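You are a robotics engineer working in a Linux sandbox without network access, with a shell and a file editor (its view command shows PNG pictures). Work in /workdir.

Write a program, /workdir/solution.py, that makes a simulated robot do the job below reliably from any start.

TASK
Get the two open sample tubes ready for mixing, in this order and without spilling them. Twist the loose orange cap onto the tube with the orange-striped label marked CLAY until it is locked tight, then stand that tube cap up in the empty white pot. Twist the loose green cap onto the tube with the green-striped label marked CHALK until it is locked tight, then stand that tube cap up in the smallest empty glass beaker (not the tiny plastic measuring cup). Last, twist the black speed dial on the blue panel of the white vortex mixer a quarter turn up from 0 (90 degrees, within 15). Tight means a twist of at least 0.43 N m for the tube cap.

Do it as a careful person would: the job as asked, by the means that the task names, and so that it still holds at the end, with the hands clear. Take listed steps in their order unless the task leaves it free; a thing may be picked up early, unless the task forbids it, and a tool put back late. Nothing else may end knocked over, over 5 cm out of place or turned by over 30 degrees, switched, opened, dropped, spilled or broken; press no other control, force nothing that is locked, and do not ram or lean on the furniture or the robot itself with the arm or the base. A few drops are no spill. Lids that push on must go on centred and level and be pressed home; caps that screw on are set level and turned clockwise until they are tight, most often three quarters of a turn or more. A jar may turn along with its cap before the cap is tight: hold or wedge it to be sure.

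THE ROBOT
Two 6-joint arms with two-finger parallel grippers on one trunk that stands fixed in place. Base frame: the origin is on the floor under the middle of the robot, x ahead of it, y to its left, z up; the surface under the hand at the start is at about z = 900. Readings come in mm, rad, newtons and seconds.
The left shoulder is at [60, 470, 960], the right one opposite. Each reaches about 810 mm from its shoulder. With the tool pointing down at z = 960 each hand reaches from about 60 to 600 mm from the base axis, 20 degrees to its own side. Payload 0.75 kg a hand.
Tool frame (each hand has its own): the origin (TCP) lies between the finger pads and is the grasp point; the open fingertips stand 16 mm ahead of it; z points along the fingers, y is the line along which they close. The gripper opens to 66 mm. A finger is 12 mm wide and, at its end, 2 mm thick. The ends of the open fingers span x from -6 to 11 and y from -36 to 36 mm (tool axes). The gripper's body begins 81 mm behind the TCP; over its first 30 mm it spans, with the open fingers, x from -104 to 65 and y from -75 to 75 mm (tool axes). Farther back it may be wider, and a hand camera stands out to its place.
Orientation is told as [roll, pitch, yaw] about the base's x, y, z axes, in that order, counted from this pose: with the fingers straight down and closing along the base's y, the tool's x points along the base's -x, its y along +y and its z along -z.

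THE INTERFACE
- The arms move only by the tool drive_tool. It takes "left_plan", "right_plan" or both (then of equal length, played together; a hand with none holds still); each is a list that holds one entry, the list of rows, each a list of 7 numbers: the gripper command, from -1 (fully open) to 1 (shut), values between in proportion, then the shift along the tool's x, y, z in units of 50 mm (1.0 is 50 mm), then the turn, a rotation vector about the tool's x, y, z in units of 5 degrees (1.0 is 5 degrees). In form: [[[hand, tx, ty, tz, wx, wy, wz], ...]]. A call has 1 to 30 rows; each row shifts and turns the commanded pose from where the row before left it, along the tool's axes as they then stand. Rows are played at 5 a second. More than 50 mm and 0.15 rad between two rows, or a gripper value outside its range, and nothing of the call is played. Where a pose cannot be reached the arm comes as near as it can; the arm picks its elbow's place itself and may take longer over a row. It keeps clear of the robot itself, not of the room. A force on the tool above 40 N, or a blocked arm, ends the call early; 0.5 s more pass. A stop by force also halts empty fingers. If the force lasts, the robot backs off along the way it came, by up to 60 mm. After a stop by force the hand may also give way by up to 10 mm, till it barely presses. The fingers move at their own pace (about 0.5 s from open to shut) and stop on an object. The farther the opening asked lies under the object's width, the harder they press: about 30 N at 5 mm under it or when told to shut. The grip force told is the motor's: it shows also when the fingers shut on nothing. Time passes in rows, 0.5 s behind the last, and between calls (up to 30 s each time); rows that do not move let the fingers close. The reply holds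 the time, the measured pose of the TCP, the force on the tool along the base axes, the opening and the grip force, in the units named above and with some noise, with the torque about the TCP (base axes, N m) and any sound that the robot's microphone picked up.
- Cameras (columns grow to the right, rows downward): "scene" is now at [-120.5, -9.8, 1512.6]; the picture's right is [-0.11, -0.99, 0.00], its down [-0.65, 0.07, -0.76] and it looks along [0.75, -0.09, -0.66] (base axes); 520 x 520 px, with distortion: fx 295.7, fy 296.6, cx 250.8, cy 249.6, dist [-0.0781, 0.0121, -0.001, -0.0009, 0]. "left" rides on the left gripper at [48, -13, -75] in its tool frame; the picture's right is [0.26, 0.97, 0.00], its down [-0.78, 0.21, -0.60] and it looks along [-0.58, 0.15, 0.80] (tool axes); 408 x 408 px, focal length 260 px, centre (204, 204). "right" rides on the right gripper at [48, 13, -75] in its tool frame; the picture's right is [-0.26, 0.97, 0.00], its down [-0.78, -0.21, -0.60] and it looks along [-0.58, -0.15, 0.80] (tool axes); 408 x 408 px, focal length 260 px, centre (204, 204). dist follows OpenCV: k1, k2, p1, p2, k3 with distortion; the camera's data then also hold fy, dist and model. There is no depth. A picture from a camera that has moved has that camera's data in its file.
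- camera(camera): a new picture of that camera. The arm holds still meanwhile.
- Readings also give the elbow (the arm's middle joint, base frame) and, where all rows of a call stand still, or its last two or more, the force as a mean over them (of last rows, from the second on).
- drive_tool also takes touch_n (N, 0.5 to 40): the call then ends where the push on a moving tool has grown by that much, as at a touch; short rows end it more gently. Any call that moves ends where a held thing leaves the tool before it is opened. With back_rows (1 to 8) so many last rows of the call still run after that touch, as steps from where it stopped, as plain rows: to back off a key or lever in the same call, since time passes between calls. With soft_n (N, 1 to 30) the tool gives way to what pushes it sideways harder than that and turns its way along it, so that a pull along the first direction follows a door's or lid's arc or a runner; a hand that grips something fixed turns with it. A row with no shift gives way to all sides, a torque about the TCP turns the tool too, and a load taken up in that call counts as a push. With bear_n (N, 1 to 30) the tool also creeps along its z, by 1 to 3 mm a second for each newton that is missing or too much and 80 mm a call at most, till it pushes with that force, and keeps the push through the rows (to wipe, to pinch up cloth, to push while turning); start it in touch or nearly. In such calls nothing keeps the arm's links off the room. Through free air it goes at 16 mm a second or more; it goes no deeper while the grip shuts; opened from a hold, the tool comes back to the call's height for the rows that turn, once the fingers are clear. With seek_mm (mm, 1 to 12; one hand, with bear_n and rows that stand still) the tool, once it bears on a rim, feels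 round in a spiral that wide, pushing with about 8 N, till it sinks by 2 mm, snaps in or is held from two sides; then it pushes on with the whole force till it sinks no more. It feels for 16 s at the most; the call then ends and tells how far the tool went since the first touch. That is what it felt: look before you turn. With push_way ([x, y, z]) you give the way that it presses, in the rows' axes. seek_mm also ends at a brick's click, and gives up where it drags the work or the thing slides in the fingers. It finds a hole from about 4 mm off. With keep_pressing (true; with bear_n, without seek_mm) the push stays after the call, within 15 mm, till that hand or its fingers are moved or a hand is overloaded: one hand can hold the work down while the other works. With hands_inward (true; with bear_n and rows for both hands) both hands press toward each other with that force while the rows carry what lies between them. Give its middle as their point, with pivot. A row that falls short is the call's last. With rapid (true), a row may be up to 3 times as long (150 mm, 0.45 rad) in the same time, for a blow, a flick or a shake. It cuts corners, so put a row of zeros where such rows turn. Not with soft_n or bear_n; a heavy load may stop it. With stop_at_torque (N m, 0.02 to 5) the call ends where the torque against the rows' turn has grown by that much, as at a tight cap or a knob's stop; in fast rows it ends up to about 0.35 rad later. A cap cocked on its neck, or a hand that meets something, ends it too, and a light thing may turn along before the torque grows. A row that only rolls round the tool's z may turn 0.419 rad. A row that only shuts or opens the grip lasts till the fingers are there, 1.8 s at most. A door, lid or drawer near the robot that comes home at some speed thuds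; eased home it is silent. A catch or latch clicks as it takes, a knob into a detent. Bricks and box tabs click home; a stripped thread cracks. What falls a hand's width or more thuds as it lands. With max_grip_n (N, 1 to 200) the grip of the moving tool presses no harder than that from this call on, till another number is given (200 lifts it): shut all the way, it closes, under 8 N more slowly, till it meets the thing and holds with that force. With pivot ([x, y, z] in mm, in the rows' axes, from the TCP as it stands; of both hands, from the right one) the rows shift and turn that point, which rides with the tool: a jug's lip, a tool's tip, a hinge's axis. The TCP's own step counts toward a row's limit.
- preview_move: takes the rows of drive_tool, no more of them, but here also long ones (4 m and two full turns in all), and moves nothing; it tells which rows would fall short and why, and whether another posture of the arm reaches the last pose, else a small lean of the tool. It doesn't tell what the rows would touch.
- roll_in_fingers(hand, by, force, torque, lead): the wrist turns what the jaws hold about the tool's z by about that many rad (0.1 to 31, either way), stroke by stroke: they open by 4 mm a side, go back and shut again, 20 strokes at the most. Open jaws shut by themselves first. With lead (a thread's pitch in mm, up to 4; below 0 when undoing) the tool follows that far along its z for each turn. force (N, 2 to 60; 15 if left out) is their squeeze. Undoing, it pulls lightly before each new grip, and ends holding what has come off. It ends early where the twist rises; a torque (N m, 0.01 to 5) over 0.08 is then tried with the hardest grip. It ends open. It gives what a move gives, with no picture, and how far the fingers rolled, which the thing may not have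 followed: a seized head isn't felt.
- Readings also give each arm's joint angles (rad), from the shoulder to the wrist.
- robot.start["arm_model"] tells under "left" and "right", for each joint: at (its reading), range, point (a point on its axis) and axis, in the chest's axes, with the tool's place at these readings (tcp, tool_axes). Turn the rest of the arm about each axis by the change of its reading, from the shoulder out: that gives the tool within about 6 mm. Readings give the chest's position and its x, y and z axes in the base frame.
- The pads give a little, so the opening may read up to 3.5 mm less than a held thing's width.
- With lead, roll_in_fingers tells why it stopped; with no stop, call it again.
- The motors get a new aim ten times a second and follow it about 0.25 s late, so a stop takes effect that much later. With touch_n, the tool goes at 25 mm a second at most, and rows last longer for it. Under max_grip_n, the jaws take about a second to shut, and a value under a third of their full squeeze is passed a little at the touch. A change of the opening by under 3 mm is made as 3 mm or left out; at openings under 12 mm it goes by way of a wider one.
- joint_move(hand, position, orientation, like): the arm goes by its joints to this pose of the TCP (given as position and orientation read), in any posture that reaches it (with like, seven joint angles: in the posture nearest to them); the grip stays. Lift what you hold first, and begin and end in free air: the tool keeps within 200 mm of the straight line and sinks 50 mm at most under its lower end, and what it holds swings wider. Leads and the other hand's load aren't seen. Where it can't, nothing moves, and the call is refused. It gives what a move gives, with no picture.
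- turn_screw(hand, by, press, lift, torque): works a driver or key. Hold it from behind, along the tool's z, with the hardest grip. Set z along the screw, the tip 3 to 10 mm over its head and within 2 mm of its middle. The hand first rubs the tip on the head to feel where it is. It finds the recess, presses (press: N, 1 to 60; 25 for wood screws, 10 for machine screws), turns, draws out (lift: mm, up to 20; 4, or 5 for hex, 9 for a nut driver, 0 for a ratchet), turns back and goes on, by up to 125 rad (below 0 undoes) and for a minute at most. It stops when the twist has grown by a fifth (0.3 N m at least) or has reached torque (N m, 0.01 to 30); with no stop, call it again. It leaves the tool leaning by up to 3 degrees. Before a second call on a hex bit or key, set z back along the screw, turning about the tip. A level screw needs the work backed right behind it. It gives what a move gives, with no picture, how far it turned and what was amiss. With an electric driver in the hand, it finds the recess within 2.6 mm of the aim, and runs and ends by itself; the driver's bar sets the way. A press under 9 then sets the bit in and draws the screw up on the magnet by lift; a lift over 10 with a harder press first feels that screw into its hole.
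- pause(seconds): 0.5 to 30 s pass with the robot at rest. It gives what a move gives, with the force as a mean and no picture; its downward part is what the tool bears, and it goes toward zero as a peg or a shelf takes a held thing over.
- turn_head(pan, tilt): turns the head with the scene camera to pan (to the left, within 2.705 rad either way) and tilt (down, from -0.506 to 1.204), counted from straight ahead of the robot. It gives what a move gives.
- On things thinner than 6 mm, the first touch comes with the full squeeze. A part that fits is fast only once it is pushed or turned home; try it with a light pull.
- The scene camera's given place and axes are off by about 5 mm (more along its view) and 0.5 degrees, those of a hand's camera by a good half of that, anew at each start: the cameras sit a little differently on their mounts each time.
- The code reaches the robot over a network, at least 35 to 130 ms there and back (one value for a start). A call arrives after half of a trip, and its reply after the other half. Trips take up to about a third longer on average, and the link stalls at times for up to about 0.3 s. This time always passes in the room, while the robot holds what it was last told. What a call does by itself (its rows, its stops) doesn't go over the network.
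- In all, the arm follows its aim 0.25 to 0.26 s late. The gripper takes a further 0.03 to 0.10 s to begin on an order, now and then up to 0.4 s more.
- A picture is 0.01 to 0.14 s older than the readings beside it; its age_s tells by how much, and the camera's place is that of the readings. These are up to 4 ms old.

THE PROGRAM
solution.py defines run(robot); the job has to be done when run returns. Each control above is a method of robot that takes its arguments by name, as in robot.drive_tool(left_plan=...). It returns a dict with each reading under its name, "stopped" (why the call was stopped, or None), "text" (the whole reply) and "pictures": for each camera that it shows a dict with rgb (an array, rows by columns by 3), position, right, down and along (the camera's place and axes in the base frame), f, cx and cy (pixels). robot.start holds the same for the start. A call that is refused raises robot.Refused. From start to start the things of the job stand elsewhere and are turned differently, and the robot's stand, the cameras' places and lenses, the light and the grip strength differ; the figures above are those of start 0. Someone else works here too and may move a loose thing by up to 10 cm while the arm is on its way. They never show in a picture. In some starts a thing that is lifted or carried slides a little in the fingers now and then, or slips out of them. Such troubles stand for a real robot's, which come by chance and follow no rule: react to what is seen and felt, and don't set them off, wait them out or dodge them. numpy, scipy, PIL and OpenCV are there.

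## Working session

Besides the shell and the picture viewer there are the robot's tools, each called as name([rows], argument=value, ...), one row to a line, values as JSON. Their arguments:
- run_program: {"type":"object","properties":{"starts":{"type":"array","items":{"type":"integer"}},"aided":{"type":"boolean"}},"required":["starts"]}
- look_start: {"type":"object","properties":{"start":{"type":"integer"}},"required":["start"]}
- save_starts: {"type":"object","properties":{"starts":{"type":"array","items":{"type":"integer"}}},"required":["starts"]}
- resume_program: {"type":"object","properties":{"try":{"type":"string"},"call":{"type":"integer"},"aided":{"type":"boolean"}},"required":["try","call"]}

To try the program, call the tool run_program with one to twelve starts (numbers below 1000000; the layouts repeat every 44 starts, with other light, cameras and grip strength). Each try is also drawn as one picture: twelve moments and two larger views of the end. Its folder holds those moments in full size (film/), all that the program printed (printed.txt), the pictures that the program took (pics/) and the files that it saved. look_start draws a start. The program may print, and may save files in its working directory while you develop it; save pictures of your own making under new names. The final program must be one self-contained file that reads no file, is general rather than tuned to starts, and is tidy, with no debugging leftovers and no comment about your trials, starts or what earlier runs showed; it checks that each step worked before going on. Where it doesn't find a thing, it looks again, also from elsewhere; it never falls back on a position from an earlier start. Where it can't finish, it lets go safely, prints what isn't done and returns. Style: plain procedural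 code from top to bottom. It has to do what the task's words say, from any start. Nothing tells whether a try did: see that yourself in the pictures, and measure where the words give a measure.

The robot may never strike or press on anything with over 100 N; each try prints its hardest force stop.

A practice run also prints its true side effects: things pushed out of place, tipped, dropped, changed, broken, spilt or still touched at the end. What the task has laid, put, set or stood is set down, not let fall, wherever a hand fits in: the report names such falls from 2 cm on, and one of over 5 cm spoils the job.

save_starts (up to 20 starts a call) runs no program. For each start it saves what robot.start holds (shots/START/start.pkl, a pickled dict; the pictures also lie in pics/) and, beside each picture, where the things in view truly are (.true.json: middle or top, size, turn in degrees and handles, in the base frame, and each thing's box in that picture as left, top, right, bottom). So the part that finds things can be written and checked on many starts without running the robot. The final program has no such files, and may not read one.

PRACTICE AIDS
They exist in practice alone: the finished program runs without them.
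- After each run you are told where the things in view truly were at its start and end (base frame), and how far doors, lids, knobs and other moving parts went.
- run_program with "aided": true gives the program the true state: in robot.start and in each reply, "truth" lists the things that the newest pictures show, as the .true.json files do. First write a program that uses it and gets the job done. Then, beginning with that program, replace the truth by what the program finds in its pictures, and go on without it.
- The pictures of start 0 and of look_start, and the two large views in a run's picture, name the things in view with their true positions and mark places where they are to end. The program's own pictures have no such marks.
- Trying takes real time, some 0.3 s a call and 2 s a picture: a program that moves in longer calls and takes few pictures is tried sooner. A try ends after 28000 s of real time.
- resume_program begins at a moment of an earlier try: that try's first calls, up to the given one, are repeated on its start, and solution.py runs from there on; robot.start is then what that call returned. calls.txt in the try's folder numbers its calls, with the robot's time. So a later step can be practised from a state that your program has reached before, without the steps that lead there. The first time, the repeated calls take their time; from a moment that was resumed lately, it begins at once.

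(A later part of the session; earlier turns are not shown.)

```bash
cd /workdir && sed -n 1091,1652p solution.py
```

```text
def plan_cap(tube, cap, capper):
    """The cheapest way for a hand to get a tube's cap: (cost, errand, fetching stance)."""
    if tube in state["capped"]:
        return 0, None, None
    place, others = state["places"][cap], things_but(cap)
    fetch, cost = plan_fetch(cap, place, capper, others)
    best = cost, None, fetch
    for spot in free_spots(cap):
        cost = 7 + np.linalg.norm(spot - place) / 60
        if cost > min(best[0], 12 + np.linalg.norm(place - SHOULDER[capper]) / 60):
            break
        cost += 2 * plan_fetch(cap, spot, capper, others)[1]
        if cost < min(best[0], 20):
            shifting, errand = plan_errand(cap, spot)
            best = cheaper(best, (cost + shifting, errand, None))
    return best


def plan_capping(tube, cap):
    """The cheapest way to cap a tube: (cost, errand, holding stance, fetching stance)."""
    place, best = state["places"][tube], (HOPELESS,)
    least = {capper: supposing(tube, NOWHERE, plan_cap, tube, cap, capper)[0] for capper in HANDS}
    for spot, capper in product([place] + list(free_spots(tube)), HANDS):
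        cost, errand = carrying_cost(place, spot), None
        if cost + least[capper] < best[0]:
            hold, holding = plan_hold(tube, cap, spot, capper)
            cost += holding * (1 if spot is place else 2)
        if cost + least[capper] < best[0] and spot is not place:
            shifting, errand = plan_errand(tube, spot)
            cost += shifting
        if cost + least[capper] < best[0]:
            fetching, cap_errand, fetch = supposing(tube, spot, plan_cap, tube, cap, capper)
            best = cheaper(best, (cost + fetching, errand or cap_errand, hold, fetch))
    return best


def plan_carry(tube, spot, vessel, put):
    """The best stance and height for carrying a capped tube from a spot to a vessel, and their cost."""
    target, around, others = state["places"][vessel], things_but(tube), things_but(tube, vessel)

    def cost(option):
        take, lift = option
        total = cramp(room(put[0], reach_route(tube, take, spot), around))
        carry = [grasp_pose(tube, take, spot), grasp_pose(tube, take, spot, lift=lift),
                 grasp_pose(tube, put, target, lift=lift), deliver_route(tube, put, vessel, target)[1]]
        return total if total >= HOPELESS else total + cramp(room(put[0], carry, others, tube))

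    return cheapest([((put[0], veer, *put[2:]), lift) for lift in (SIZES[vessel][1] + 16, 135)
                     for veer in VEERS if veer * put[1] > 0], cost)


def plan_delivery(tube, vessel):
    """The cheapest way to bring a tube to a vessel: (cost, errand, taking stance, lift, putting stance)."""
    place, others, puts = state["places"][tube], things_but(tube, vessel), []
    for dip, hand, veer in product((0.7, 0.62, 0.55, 0.47, 0.4, 0.34, 0.28, 0.22, 0.15), HANDS, FINE_VEERS):
        route = deliver_route(tube, (hand, veer, dip, np.pi), vessel, state["places"][vessel])
        cost = cramp(room(hand, route[:3], others, tube), room(hand, route[:1:-1], others))
        puts.append((cost + 4 * (0.7 - dip) + 6 * (dip < 0.2) + abs(abs(veer) - 0.3), (hand, veer, dip, np.pi)))
    best = (HOPELESS,)
    for spot in [place] + list(free_spots(tube)[::3]):
        for putting, put in sorted(puts)[:None if spot is place else 6]:
            cost, errand = carrying_cost(place, spot) + putting, None
            if cost + 0.3 < best[0]:
                (take, lift), carrying = plan_carry(tube, spot, vessel, put)
                cost += carrying
                if cost < best[0] and spot is not place:
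                    shifting, errand = plan_errand(tube, spot)
                    cost += shifting
                best = cheaper(best, (cost, errand, take, lift, put))
    return best


def plan_step(plan, tube, thing):
    """The cheapest way to do a step with a tube, if need be by putting the other tube or its cap aside first."""
    best = plan(tube, thing)
    for name in [name for job in JOBS if tube not in job for name in job[:2] if name not in state["done"]]:
        least = supposing(name, NOWHERE, plan, tube, thing)[0] if best[0] > 25 else HOPELESS
        for spot in free_spots(name)[5::6]:
            cost = 5 + carrying_cost(state["places"][name], spot)
            if cost + least < best[0]:
                shifting, errand = plan_errand(name, spot)
                if cost + shifting + least < best[0]:
                    best = cheaper(best, (cost + shifting + supposing(name, spot, plan, tube, thing)[0], errand))
    if best[0] >= HOPELESS:
        raise Trouble(f"there is no room to bring the {tube} and the {thing} together")
    return best[1:]


def dial_pose(stance, place, back=0.0, angle=0.0):
    """The pose that grasps the dial and has turned it by an angle; veer and dip count from its axis."""
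    _, veer, dip, roll = stance
    axes = turn(PANEL[2], angle) @ tool_axes(veer, DIAL_DIP + dip, roll)
    return place + DIAL_HEIGHT * UP + 4 * PANEL[2] - (10 + back) * axes[:, 2], axes


def dial_route(stance, place, angle):
    """The two poses to look at the dial from, the grasp, the turn and the way back."""
    stages = (120, 0), (45, 0), (0, 0), (0, 0.35), (0, 0.7), (0, 1.05), (45, 1)
    return [dial_pose(stance, place, back, share * angle) for back, share in stages]


def plan_dial(angle):
    """The best stance for turning the dial by an angle or, where room is short, by a part of it; and that part."""
    place, others = state["places"]["dial"], things_but()
    options, best = product((1, 2, 3), np.arange(-4, 5) / 10, np.arange(-3, 4) / 10), (HOPELESS,)
    for strokes, veer, dip in sorted(options, key=np.linalg.norm):
        cost = 25 * np.hypot(veer, dip) + 5 * (strokes - 1)
        if cost < best[0]:
            # Off the dial's axis, both fingertips have to stay equally far from the panel.
            stances = [(hand, veer, dip, 2.35 + roll) for roll in ROLLS for hand in HANDS
                       if abs(tool_axes(veer, DIAL_DIP + dip, 2.35 + roll)[:, 1] @ PANEL[2]) < 0.09]
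            stance, turning = cheapest(stances, lambda each: cramp(
                room(each[0], dial_route(each, place, angle / strokes), others, bare=False)))
            best = cheaper(best, (cost + turning, stance, angle / strokes))
    if best[0] >= HOPELESS:
        raise Trouble("there is no way to reach the dial")
    return best[1:]


# ---------------------------------------------------------------- taking and putting

WIDTHS = {"cap": (31, 37.5), "tube": (16, 29.5), "capped tube": (30, 37.5), "dial": (23, 30)}


def measure(hand, name, reach, shape=None):
    """Bring a thing's place up to date with a hand's camera; gives its foot."""
    shape, view = shape or form(name), look(hand)
    score, foot, _ = fit_shape(view, shape, state["places"][name], reach, rise=1.2)
    if score < SURE[shape] and shape in ("cap", "capped tube"):
        # Against a dark background only its colour sets a cap off.
        view["grey"] -= 0.6 * painted(hues(view), PATTERNS[name][0][0])
        score, foot, _ = fit_shape(view, shape, state["places"][name], reach, rise=1.2)
    if score < SURE[shape]:
        del state["places"][name]
        raise Trouble(f"the {name} isn't where it was")
    state["places"][name] = at_height(foot, TABLE)
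    return state["places"][name]


def holds(hand, name):
    """Whether the fingers are a thing's width apart."""
    return WIDTHS[form(name)][0] < gap(hand) < WIDTHS[form(name)][1]


def check_hold(hand, name):
    if not holds(hand, name):
        raise Trouble(f"the {name} slipped out of the fingers")


def grip(hand, name):
    """Shut a hand and check that it has a thing."""
    set_grip(hand, 0)
    if not holds(hand, name):
        raise Trouble(f"the {hand} hand didn't get hold of the {name}")


def release(hand, back=55):
    """Open a hand and draw it back along its fingers."""
    set_grip(hand, OPENING)
    point, axes = pose(hand)
    move(hand, point - back * axes[:, 2] + 8 * UP, within=6)


def touch_down(hand, target):
    """Lower a hand toward a pose and feel for what bears it there, in short steps."""
    move(hand, target[0] + 6 * UP, target[1], within=2.5, step=10)
    for _ in range(70):
        height = pose(hand)[0][2]
        follow(hand, [(at_height(target[0], height - 3.5), target[1])])
        if pose(hand)[0][2] > height - 1.4:
            return
    raise Trouble(f"the {hand} hand finds nothing to stand on")


def close_in(name, stance):
    """Bring an open hand round a thing, measuring it on the way; gives its foot."""
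    hand = stance[0]
    go_to(hand, *reach_route(name, stance, state["places"][name])[0])
    move(hand, *reach_route(name, stance, measure(hand, name, 18))[1], within=3)
    foot = measure(hand, name, 6)
    move(hand, *reach_route(name, stance, foot)[2])
    return foot


def carry(hand, name, route, trail):
    """Move a held thing through poses, which are added to its trail."""
    for target in route:
        trail.append(pose(hand))
        move(hand, *target, within=2.5, step=20)
        check_hold(hand, name)


def give_up(hand, name, trail):
    """Take a held thing back the way it came and let go; forget where a lost thing was."""
    if trail and holds(hand, name):
        for target in trail[:0:-1]:
            move(hand, *target, within=3, step=20)
        touch_down(hand, trail[0])
    else:
        state["places"].pop(name, None)
    release(hand)


def shift(name, stance, spot):
    """Carry a thing low over the table to a spot."""
    hand, trail = stance[0], []
    foot = close_in(name, stance)
    try:
        grip(hand, name)
        carry(hand, name, [grasp_pose(name, stance, end, lift=15) for end in (foot, spot)], trail)
        touch_down(hand, grasp_pose(name, stance, spot))
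    except Trouble:
        give_up(hand, name, trail)
        raise
    release(hand)
    rise(hand)
    settle(name, spot)


def settle(name, place):
    """Remember where the robot itself has put a thing."""
    state["places"][name] = place
    state["looks"].pop(name, None)


def prepare(plan, *names):
    """Survey and plan a step, first carrying things to where the plan wants them."""
    for _ in range(5):
        survey()
        errand, *stances = plan_step(plan, *names)
        if not errand:
            return stances
        shift(*errand)
    raise Trouble(f"found no good place for the {names[0]}")


# ---------------------------------------------------------------- capping

FIRST_ROLL, LAST_ROLL = -2.75, 2.85
OVER_MOUTH = -3.5       # height over the rim at which a cap's edge has entered
TIGHT = 0.48            # N m, a little over what the job asks for
WRIST_FRICTION = 0.09


def roll_by(hand, angle, pace, delay=0, **options):
    """Turn a hand clockwise about its fingers' axis, after some rows at rest; gives why it was stopped."""
    count = min(int(abs(angle) / pace) + 1, 30 - delay)
    steps = [0] * delay + [np.degrees(angle / count) / 5] * count
    rows = [[state["grip"][hand], 0, 0, 0, 0, 0, step] for step in steps]
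    stopped = call("drive_tool", **{hand + "_plan": [rows]}, **options)["stopped"]
    if options:
        slacken(hand)
    return stopped or ""


def twist(hand):
    """The torque with which a hand turns clockwise."""
    return -np.dot(state["reading"][hand + "_ft_torque"], as_read(hand)[2][:, 2])


def over_tube(hand, foot, height, roll):
    """The pose that points straight down from a height over a tube's foot, with the wrist rolled to an angle."""
    point = at_height(foot, TABLE + height)
    axes = axes_at((hand, 0, np.pi / 2, 0), foot)
    return point, axes @ turn_z(roll + state["errors"][hand]["joints"][5] - posture(hand, point, axes)[5])


def wrist_roll(hand):
    return as_read(hand)[0][5]


def bear_down(hand):
    """Keep a held tube lightly pressed on the table."""
    follow(hand, [(pose(hand)[0] - 2.5 * UP, pose(hand)[1])])


def hold_tube(tube, stance, capper):
    """Grip a tube from the side, while the capping hand watches it from above; gives its foot."""
    holder = stance[0]
    swing(capper, posture(capper, *watch_pose(capper, state["places"][tube])))
    go_to(holder, *hold_pose(stance, measure(capper, tube, 18), 65, 12))
    foot = measure(capper, tube, 6)
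    move(holder, *hold_pose(stance, foot, 25), within=2)
    move(holder, *hold_pose(stance, foot), within=1.2)
    set_grip(holder, 0)
    if not 20 < gap(holder) < 29:
        raise Trouble(f"the {holder} hand didn't get hold of the {tube}")
    bear_down(holder)
    swing(capper, posture(capper, *over_tube(capper, foot, RIM + 65, FIRST_ROLL)))
    return foot


def leave_tube(stance, capper, foot):
    """Take the capping hand up from a tube and the holding hand away from it."""
    holder = stance[0]
    move(capper, at_height(pose(capper)[0], max(pose(capper)[0][2], TABLE + RIM + 65)), within=8)
    if holder not in state["parked"]:
        bear_down(holder)
        set_grip(holder, OPENING)
        move(holder, *hold_pose(stance, foot, 65, 12), within=8)
        swing(capper, posture(capper, *watch_pose(capper, foot)))
        rise(holder)
        park(holder)


def above_rim(capper, ahead):
    """How high the lower edge of a held cap, so far ahead of the TCP, is over a tube's rim."""
    return pose(capper)[0][2] - ahead - TABLE - RIM


def steer_cap(cap, capper, holder, foot, ahead):
    """Lower a held cap onto a held tube's rim, steering by the holding hand's camera; gives where the TCP is aimed."""
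    rim = offset = None
    for height in (6, 2.5, OVER_MOUTH):
        view, (point, axes) = look(holder), pose(capper)
        check_hold(capper, cap)
        score, place, axis = fit_shape(view, "rim", foot if rim is None else rim - RIM * UP, 4, rise=0.3)
        if rim is None and score < 1.75 * SURE["rim"]:
            score, place, axis = fit_shape(view, "rim", foot, 10, rise=0.3)
        # The two hide each other as they meet, so only a clear sighting replaces an earlier one.
        if score > SURE["rim"] * (1 if rim is None else 1.5):
            rim = place + RIM * axis
        score, edge, _ = fit_shape(view, "cap from below", point - ahead * UP, 8, rise=0.3)
        if score > SURE["cap from below"] * (1 if offset is None else 1.5):
            offset = point - edge
        if rim is None or offset is None:
            raise Trouble(f"can't make out the {cap} and the tube's rim")
        aim = at_height(rim + offset, point[2] + height - above_rim(capper, ahead))
        follow(capper, [(aim, axes)])
    return aim


def seat_cap(cap, capper, holder, foot, ahead, radius):
    """Set a held cap over a tube's mouth, sliding it lightly round if it lands on the rim; gives how high it stays."""
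    move(capper, *over_tube(capper, foot, RIM + ahead + 12, FIRST_ROLL), within=2.5)
    aim, axes = steer_cap(cap, capper, holder, foot, ahead), pose(capper)[1]
    for spot in circle(aim, radius, count=8):
        if above_rim(capper, ahead) > OVER_MOUTH:
            follow(capper, [(at_height(spot, pose(capper)[0][2] - 0.5), axes)])
    return above_rim(capper, ahead)


def run_down(cap, capper, holder, foot, ahead):
    """Spin a held cap down a held tube's thread. One that binds early or not at all is undone and set on anew."""
    for radius, torque in zip((1, 1, 1.5, 1.5, 2, 2.5), np.linspace(0.14, 0.24, 6)):
        height, stopped = seat_cap(cap, capper, holder, foot, ahead, radius), ""
        if height <= OVER_MOUTH:
            stopped = roll_by(capper, LAST_ROLL - wrist_roll(capper), 0.17, bear_n=4, stop_at_torque=torque)
            if "torque" in stopped and wrist_roll(capper) > FIRST_ROLL + 3.6:
                return
            roll_by(capper, FIRST_ROLL - wrist_roll(capper), 0.3)
        follow(capper, [(pose(capper)[0] + 12 * UP, pose(capper)[1])])
        # A cap that rested on the rim has shown how far ahead of the TCP it really is.
        ahead += 0 if stopped else max(height, OVER_MOUTH)
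        if ahead > sum(GRASPS["cap"]) + 4:
            raise Trouble(f"the {cap} has slid in the fingers")
    raise Trouble(f"the {cap} doesn't run on its thread")


def ease_off(hand):
    """Stop pressing down, so that the hand doesn't sink when it opens."""
    follow(hand, [(pose(hand)[0] + 2 * UP, pose(hand)[1])])


def wind_back(hand, cap, angle):
    """If the wrist can't turn on by an angle, wind it back and take a new grip on a cap."""
    if wrist_roll(hand) + angle > LAST_ROLL:
        ease_off(hand)
        point = pose(hand)[0]
        set_grip(hand, 54)
        move(hand, *over_tube(hand, point, point[2] + 8 - TABLE, wrist_roll(hand)), within=2)
        roll_by(hand, -wrist_roll(hand), 0.4)
        move(hand, *over_tube(hand, point, point[2] - TABLE, 0))
        grip(hand, cap)


def tighten(tube, cap, capper, holder):
    """Hold a tube deep in the fingers, press it on the table and slowly twist its cap until the torque says tight."""
    point, axes = pose(holder)
    for push in (12, 15, 18):
        set_grip(holder, 40)
        move(holder, point + 14 * unit(at_height(axes[:, 2], 0)), axes, within=2)
        set_grip(holder, 0)
        bear_down(holder)
        wind_back(capper, cap, 0.7)
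        angle = min(0.8, LAST_ROLL - wrist_roll(capper))
        stopped = roll_by(capper, angle, 0.04, delay=4, bear_n=push, stop_at_torque=TIGHT)
        check_hold(capper, cap)
        settle(tube, at_height(pose(capper)[0], TABLE))
        if "torque" in stopped or twist(capper) > TIGHT + WRIST_FRICTION:
            # The wrist backs off at a stop, so a last nip follows, in which the tube slips before the thread can strip.
            wind_back(capper, cap, 0.25)
            roll_by(capper, 0.3, 0.04, delay=4, bear_n=12)
            return
    raise Trouble(f"the {cap} doesn't get tight")


def screw_on(tube, cap):
    """Twist a cap onto a tube with one hand while the other holds the tube."""
    hold, fetch = prepare(plan_capping, tube, cap)
    holder, capper, foot, trail = hold[0], other(hold[0]), state["places"][tube], []
    if fetch:
        cap_foot = close_in(cap, fetch)
        try:
            grip(capper, cap)
            carry(capper, cap, [reach_route(cap, fetch, cap_foot + 15 * UP)[0]], trail)
        except Trouble:
            give_up(capper, cap, trail)
            raise
    home = joints(capper)
    try:
        foot = hold_tube(tube, hold, capper)
        if fetch:
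            run_down(cap, capper, holder, foot, trail[0][0][2] - TABLE)
            trail.clear()
            state["capped"].add(tube)
            state["done"].add(cap)
            del state["places"][cap]
        else:
            move(capper, *over_tube(capper, foot, CAP_SEAT + sum(GRASPS["cap"]), FIRST_ROLL), within=2)
            grip(capper, cap)
        tighten(tube, cap, capper, holder)
    finally:
        if not trail:
            ease_off(capper)
            set_grip(capper, OPENING)
        leave_tube(hold, capper, state["places"].get(tube, foot))
        if trail:
            swing(capper, home)
            give_up(capper, cap, trail)


# ---------------------------------------------------------------- standing a tube in a vessel

def lower_into(hand, tube, vessel, stance):
    """Check that a vessel is still under a held tube, and lower the tube onto its floor."""
    _, above, down, _ = deliver_route(tube, stance, vessel, measure(hand, vessel, 8, "rim of " + vessel))
    move(hand, *above, within=3)
    for depth in (18, 32):
        follow(hand, line(pose(hand), (above[0] - depth * UP, above[1]), 8))
    if pose(hand)[0][2] > above[0][2] - 24:
        raise Trouble(f"the {tube} doesn't go into the {vessel}")
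    touch_down(hand, down)


def stand_in(tube, vessel):
    """Carry a capped tube to a vessel and stand it on the vessel's floor."""
    take, lift, put = prepare(plan_delivery, tube, vessel)
    hand, trail = put[0], []
    go_to(hand, *deliver_route(tube, put, vessel, state["places"][vessel])[0])
    move(hand, *deliver_route(tube, put, vessel, measure(hand, vessel, 18))[1], within=3)
    target = measure(hand, vessel, 6)
    rise(hand)
    foot, above = close_in(tube, take), deliver_route(tube, put, vessel, target)[1]
    try:
        grip(hand, tube)
        route = [grasp_pose(tube, take, foot, lift=lift), grasp_pose(tube, put, target, lift=lift), above]
        carry(hand, tube, route, trail)
        trail.append(above)
        lower_into(hand, tube, vessel, put)
    except Trouble:
        give_up(hand, tube, trail)
        raise
    release(hand, 45)
    score = max([score for score, _ in leads_in(look(hand), tube, target, 24)], default=0)
    rise(hand)
    if score < SURE["pattern"] and not confirm(tube, target, 1):
        del state["places"][tube]
        raise Trouble(f"the {tube} isn't seen standing in the {vessel}")
    settle(tube, target + 5 * UP)
    state["done"] |= {tube, vessel}


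# ---------------------------------------------------------------- the dial

def read_dial(hand, place, reach):
    """The dial's place as a hand measures it, and how far its pointer has turned clockwise from the top."""
    view = look(hand)
    score, face, _ = fit_shape(view, "dial", place + DIAL_HEIGHT * UP, reach, axis=-PANEL[2])
    if score < SURE["dial"]:
        del state["places"]["dial"]
        raise Trouble("the dial isn't where it was")
    angles = np.radians(np.arange(-90, 270))
    rays = np.c_[-np.sin(angles), np.cos(angles)] @ PANEL[:2]
    light = sample(np.exp(view["grey"]), project(view, face + np.arange(5, 11.1, 0.5)[:, None, None] * rays)).mean(0)
    angle = angles[np.convolve(np.tile(light, 3), np.hanning(21), "same")[360:720].argmax()]
    return face - DIAL_HEIGHT * UP, angle


def set_dial():
    """Twist the dial until its pointer shows a quarter turn."""
    survey()
    angle = 0.0
    for _ in range(6):
        stance, stroke = plan_dial(DIAL_TURN - angle)
        hand, place = stance[0], state["places"]["dial"]
        park(other(hand))
        go_to(hand, *dial_pose(stance, place, 120))
        place, _ = read_dial(hand, place, 18)
        move(hand, *dial_pose(stance, place, 45), within=3)
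        place, angle = read_dial(hand, place, 6)
        stroke = np.clip(DIAL_TURN - angle, min(stroke, 0) - 0.1, max(stroke, 0) + 0.1)
        move(hand, *dial_pose(stance, place))
        try:
            grip(hand, "dial")
            follow(hand, [dial_pose(stance, place, 0, share * stroke) for share in np.linspace(0, 1, 20)[1:]])
        finally:
            release(hand, 45)
        _, angle = read_dial(hand, place, 6)
        rise(hand)
        if abs(angle - DIAL_TURN) < 0.12:
            return
    raise Trouble("the dial doesn't come to a quarter turn")


# ---------------------------------------------------------------- the job

def attempt(step, *arguments):
    """Run a step; gives whether it worked."""
    try:
        step(*arguments)
        return True
    except Trouble as trouble:
        print(f"{step.__name__}: {trouble}")
        return False


def stand_clear(hand):
    """Park a hand, first setting down what it may still hold and drawing back from it."""
    if hand not in state["parked"]:
        if state["grip"][hand] == 1 and gap(hand) > 12:
            attempt(touch_down, hand, pose(hand))
        if state["grip"][hand] == 1 or pose(hand)[0][2] < TABLE + RIM + 30:
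            attempt(release, hand)
        rise(hand)
        park(hand)


def run(robot):
    """Do the steps in their order, trying each up to five times and clearing the hands in between."""
    state.update(robot=robot, reading=robot.start, places={}, looks={}, capped=set(), done=set(), parked=set(),
                 grip=dict.fromkeys(HANDS, -1.0), way={hand: np.zeros(6) for hand in HANDS},
                 errors={hand: {kind: 0 * doubt for kind, doubt in DOUBTS.items()} for hand in HANDS})
    call("turn_head", pan=0, tilt=0.75)
    for hand in HANDS:
        set_grip(hand, OPENING)
    steps = [("the arms aren't calibrated", calibrate)]
    for tube, cap, vessel in JOBS:
        steps += [(f"the {cap} isn't tight on the {tube}", screw_on, tube, cap),
                  (f"the {tube} doesn't stand in the {vessel}", stand_in, tube, vessel)]
    steps.append(("the dial isn't set", set_dial))
    failures = 0
    while steps and failures < 5:
        if attempt(*steps[0][1:]):
            steps, failures = steps[1:], 0
        else:
            failures += 1
        for hand in sorted(HANDS, key=lambda hand: -pose(hand)[0][2]):
            attempt(stand_clear, hand)
    print("Not done: " + "; ".join(step[0] for step in steps) if steps else "Done.")
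```

```bash
cd /workdir && cp solution.py /workdir/final_candidate.py && md5sum solution.py
```

```text
08fe6a6e361fbff6a64bca1a89b60675  solution.py
```

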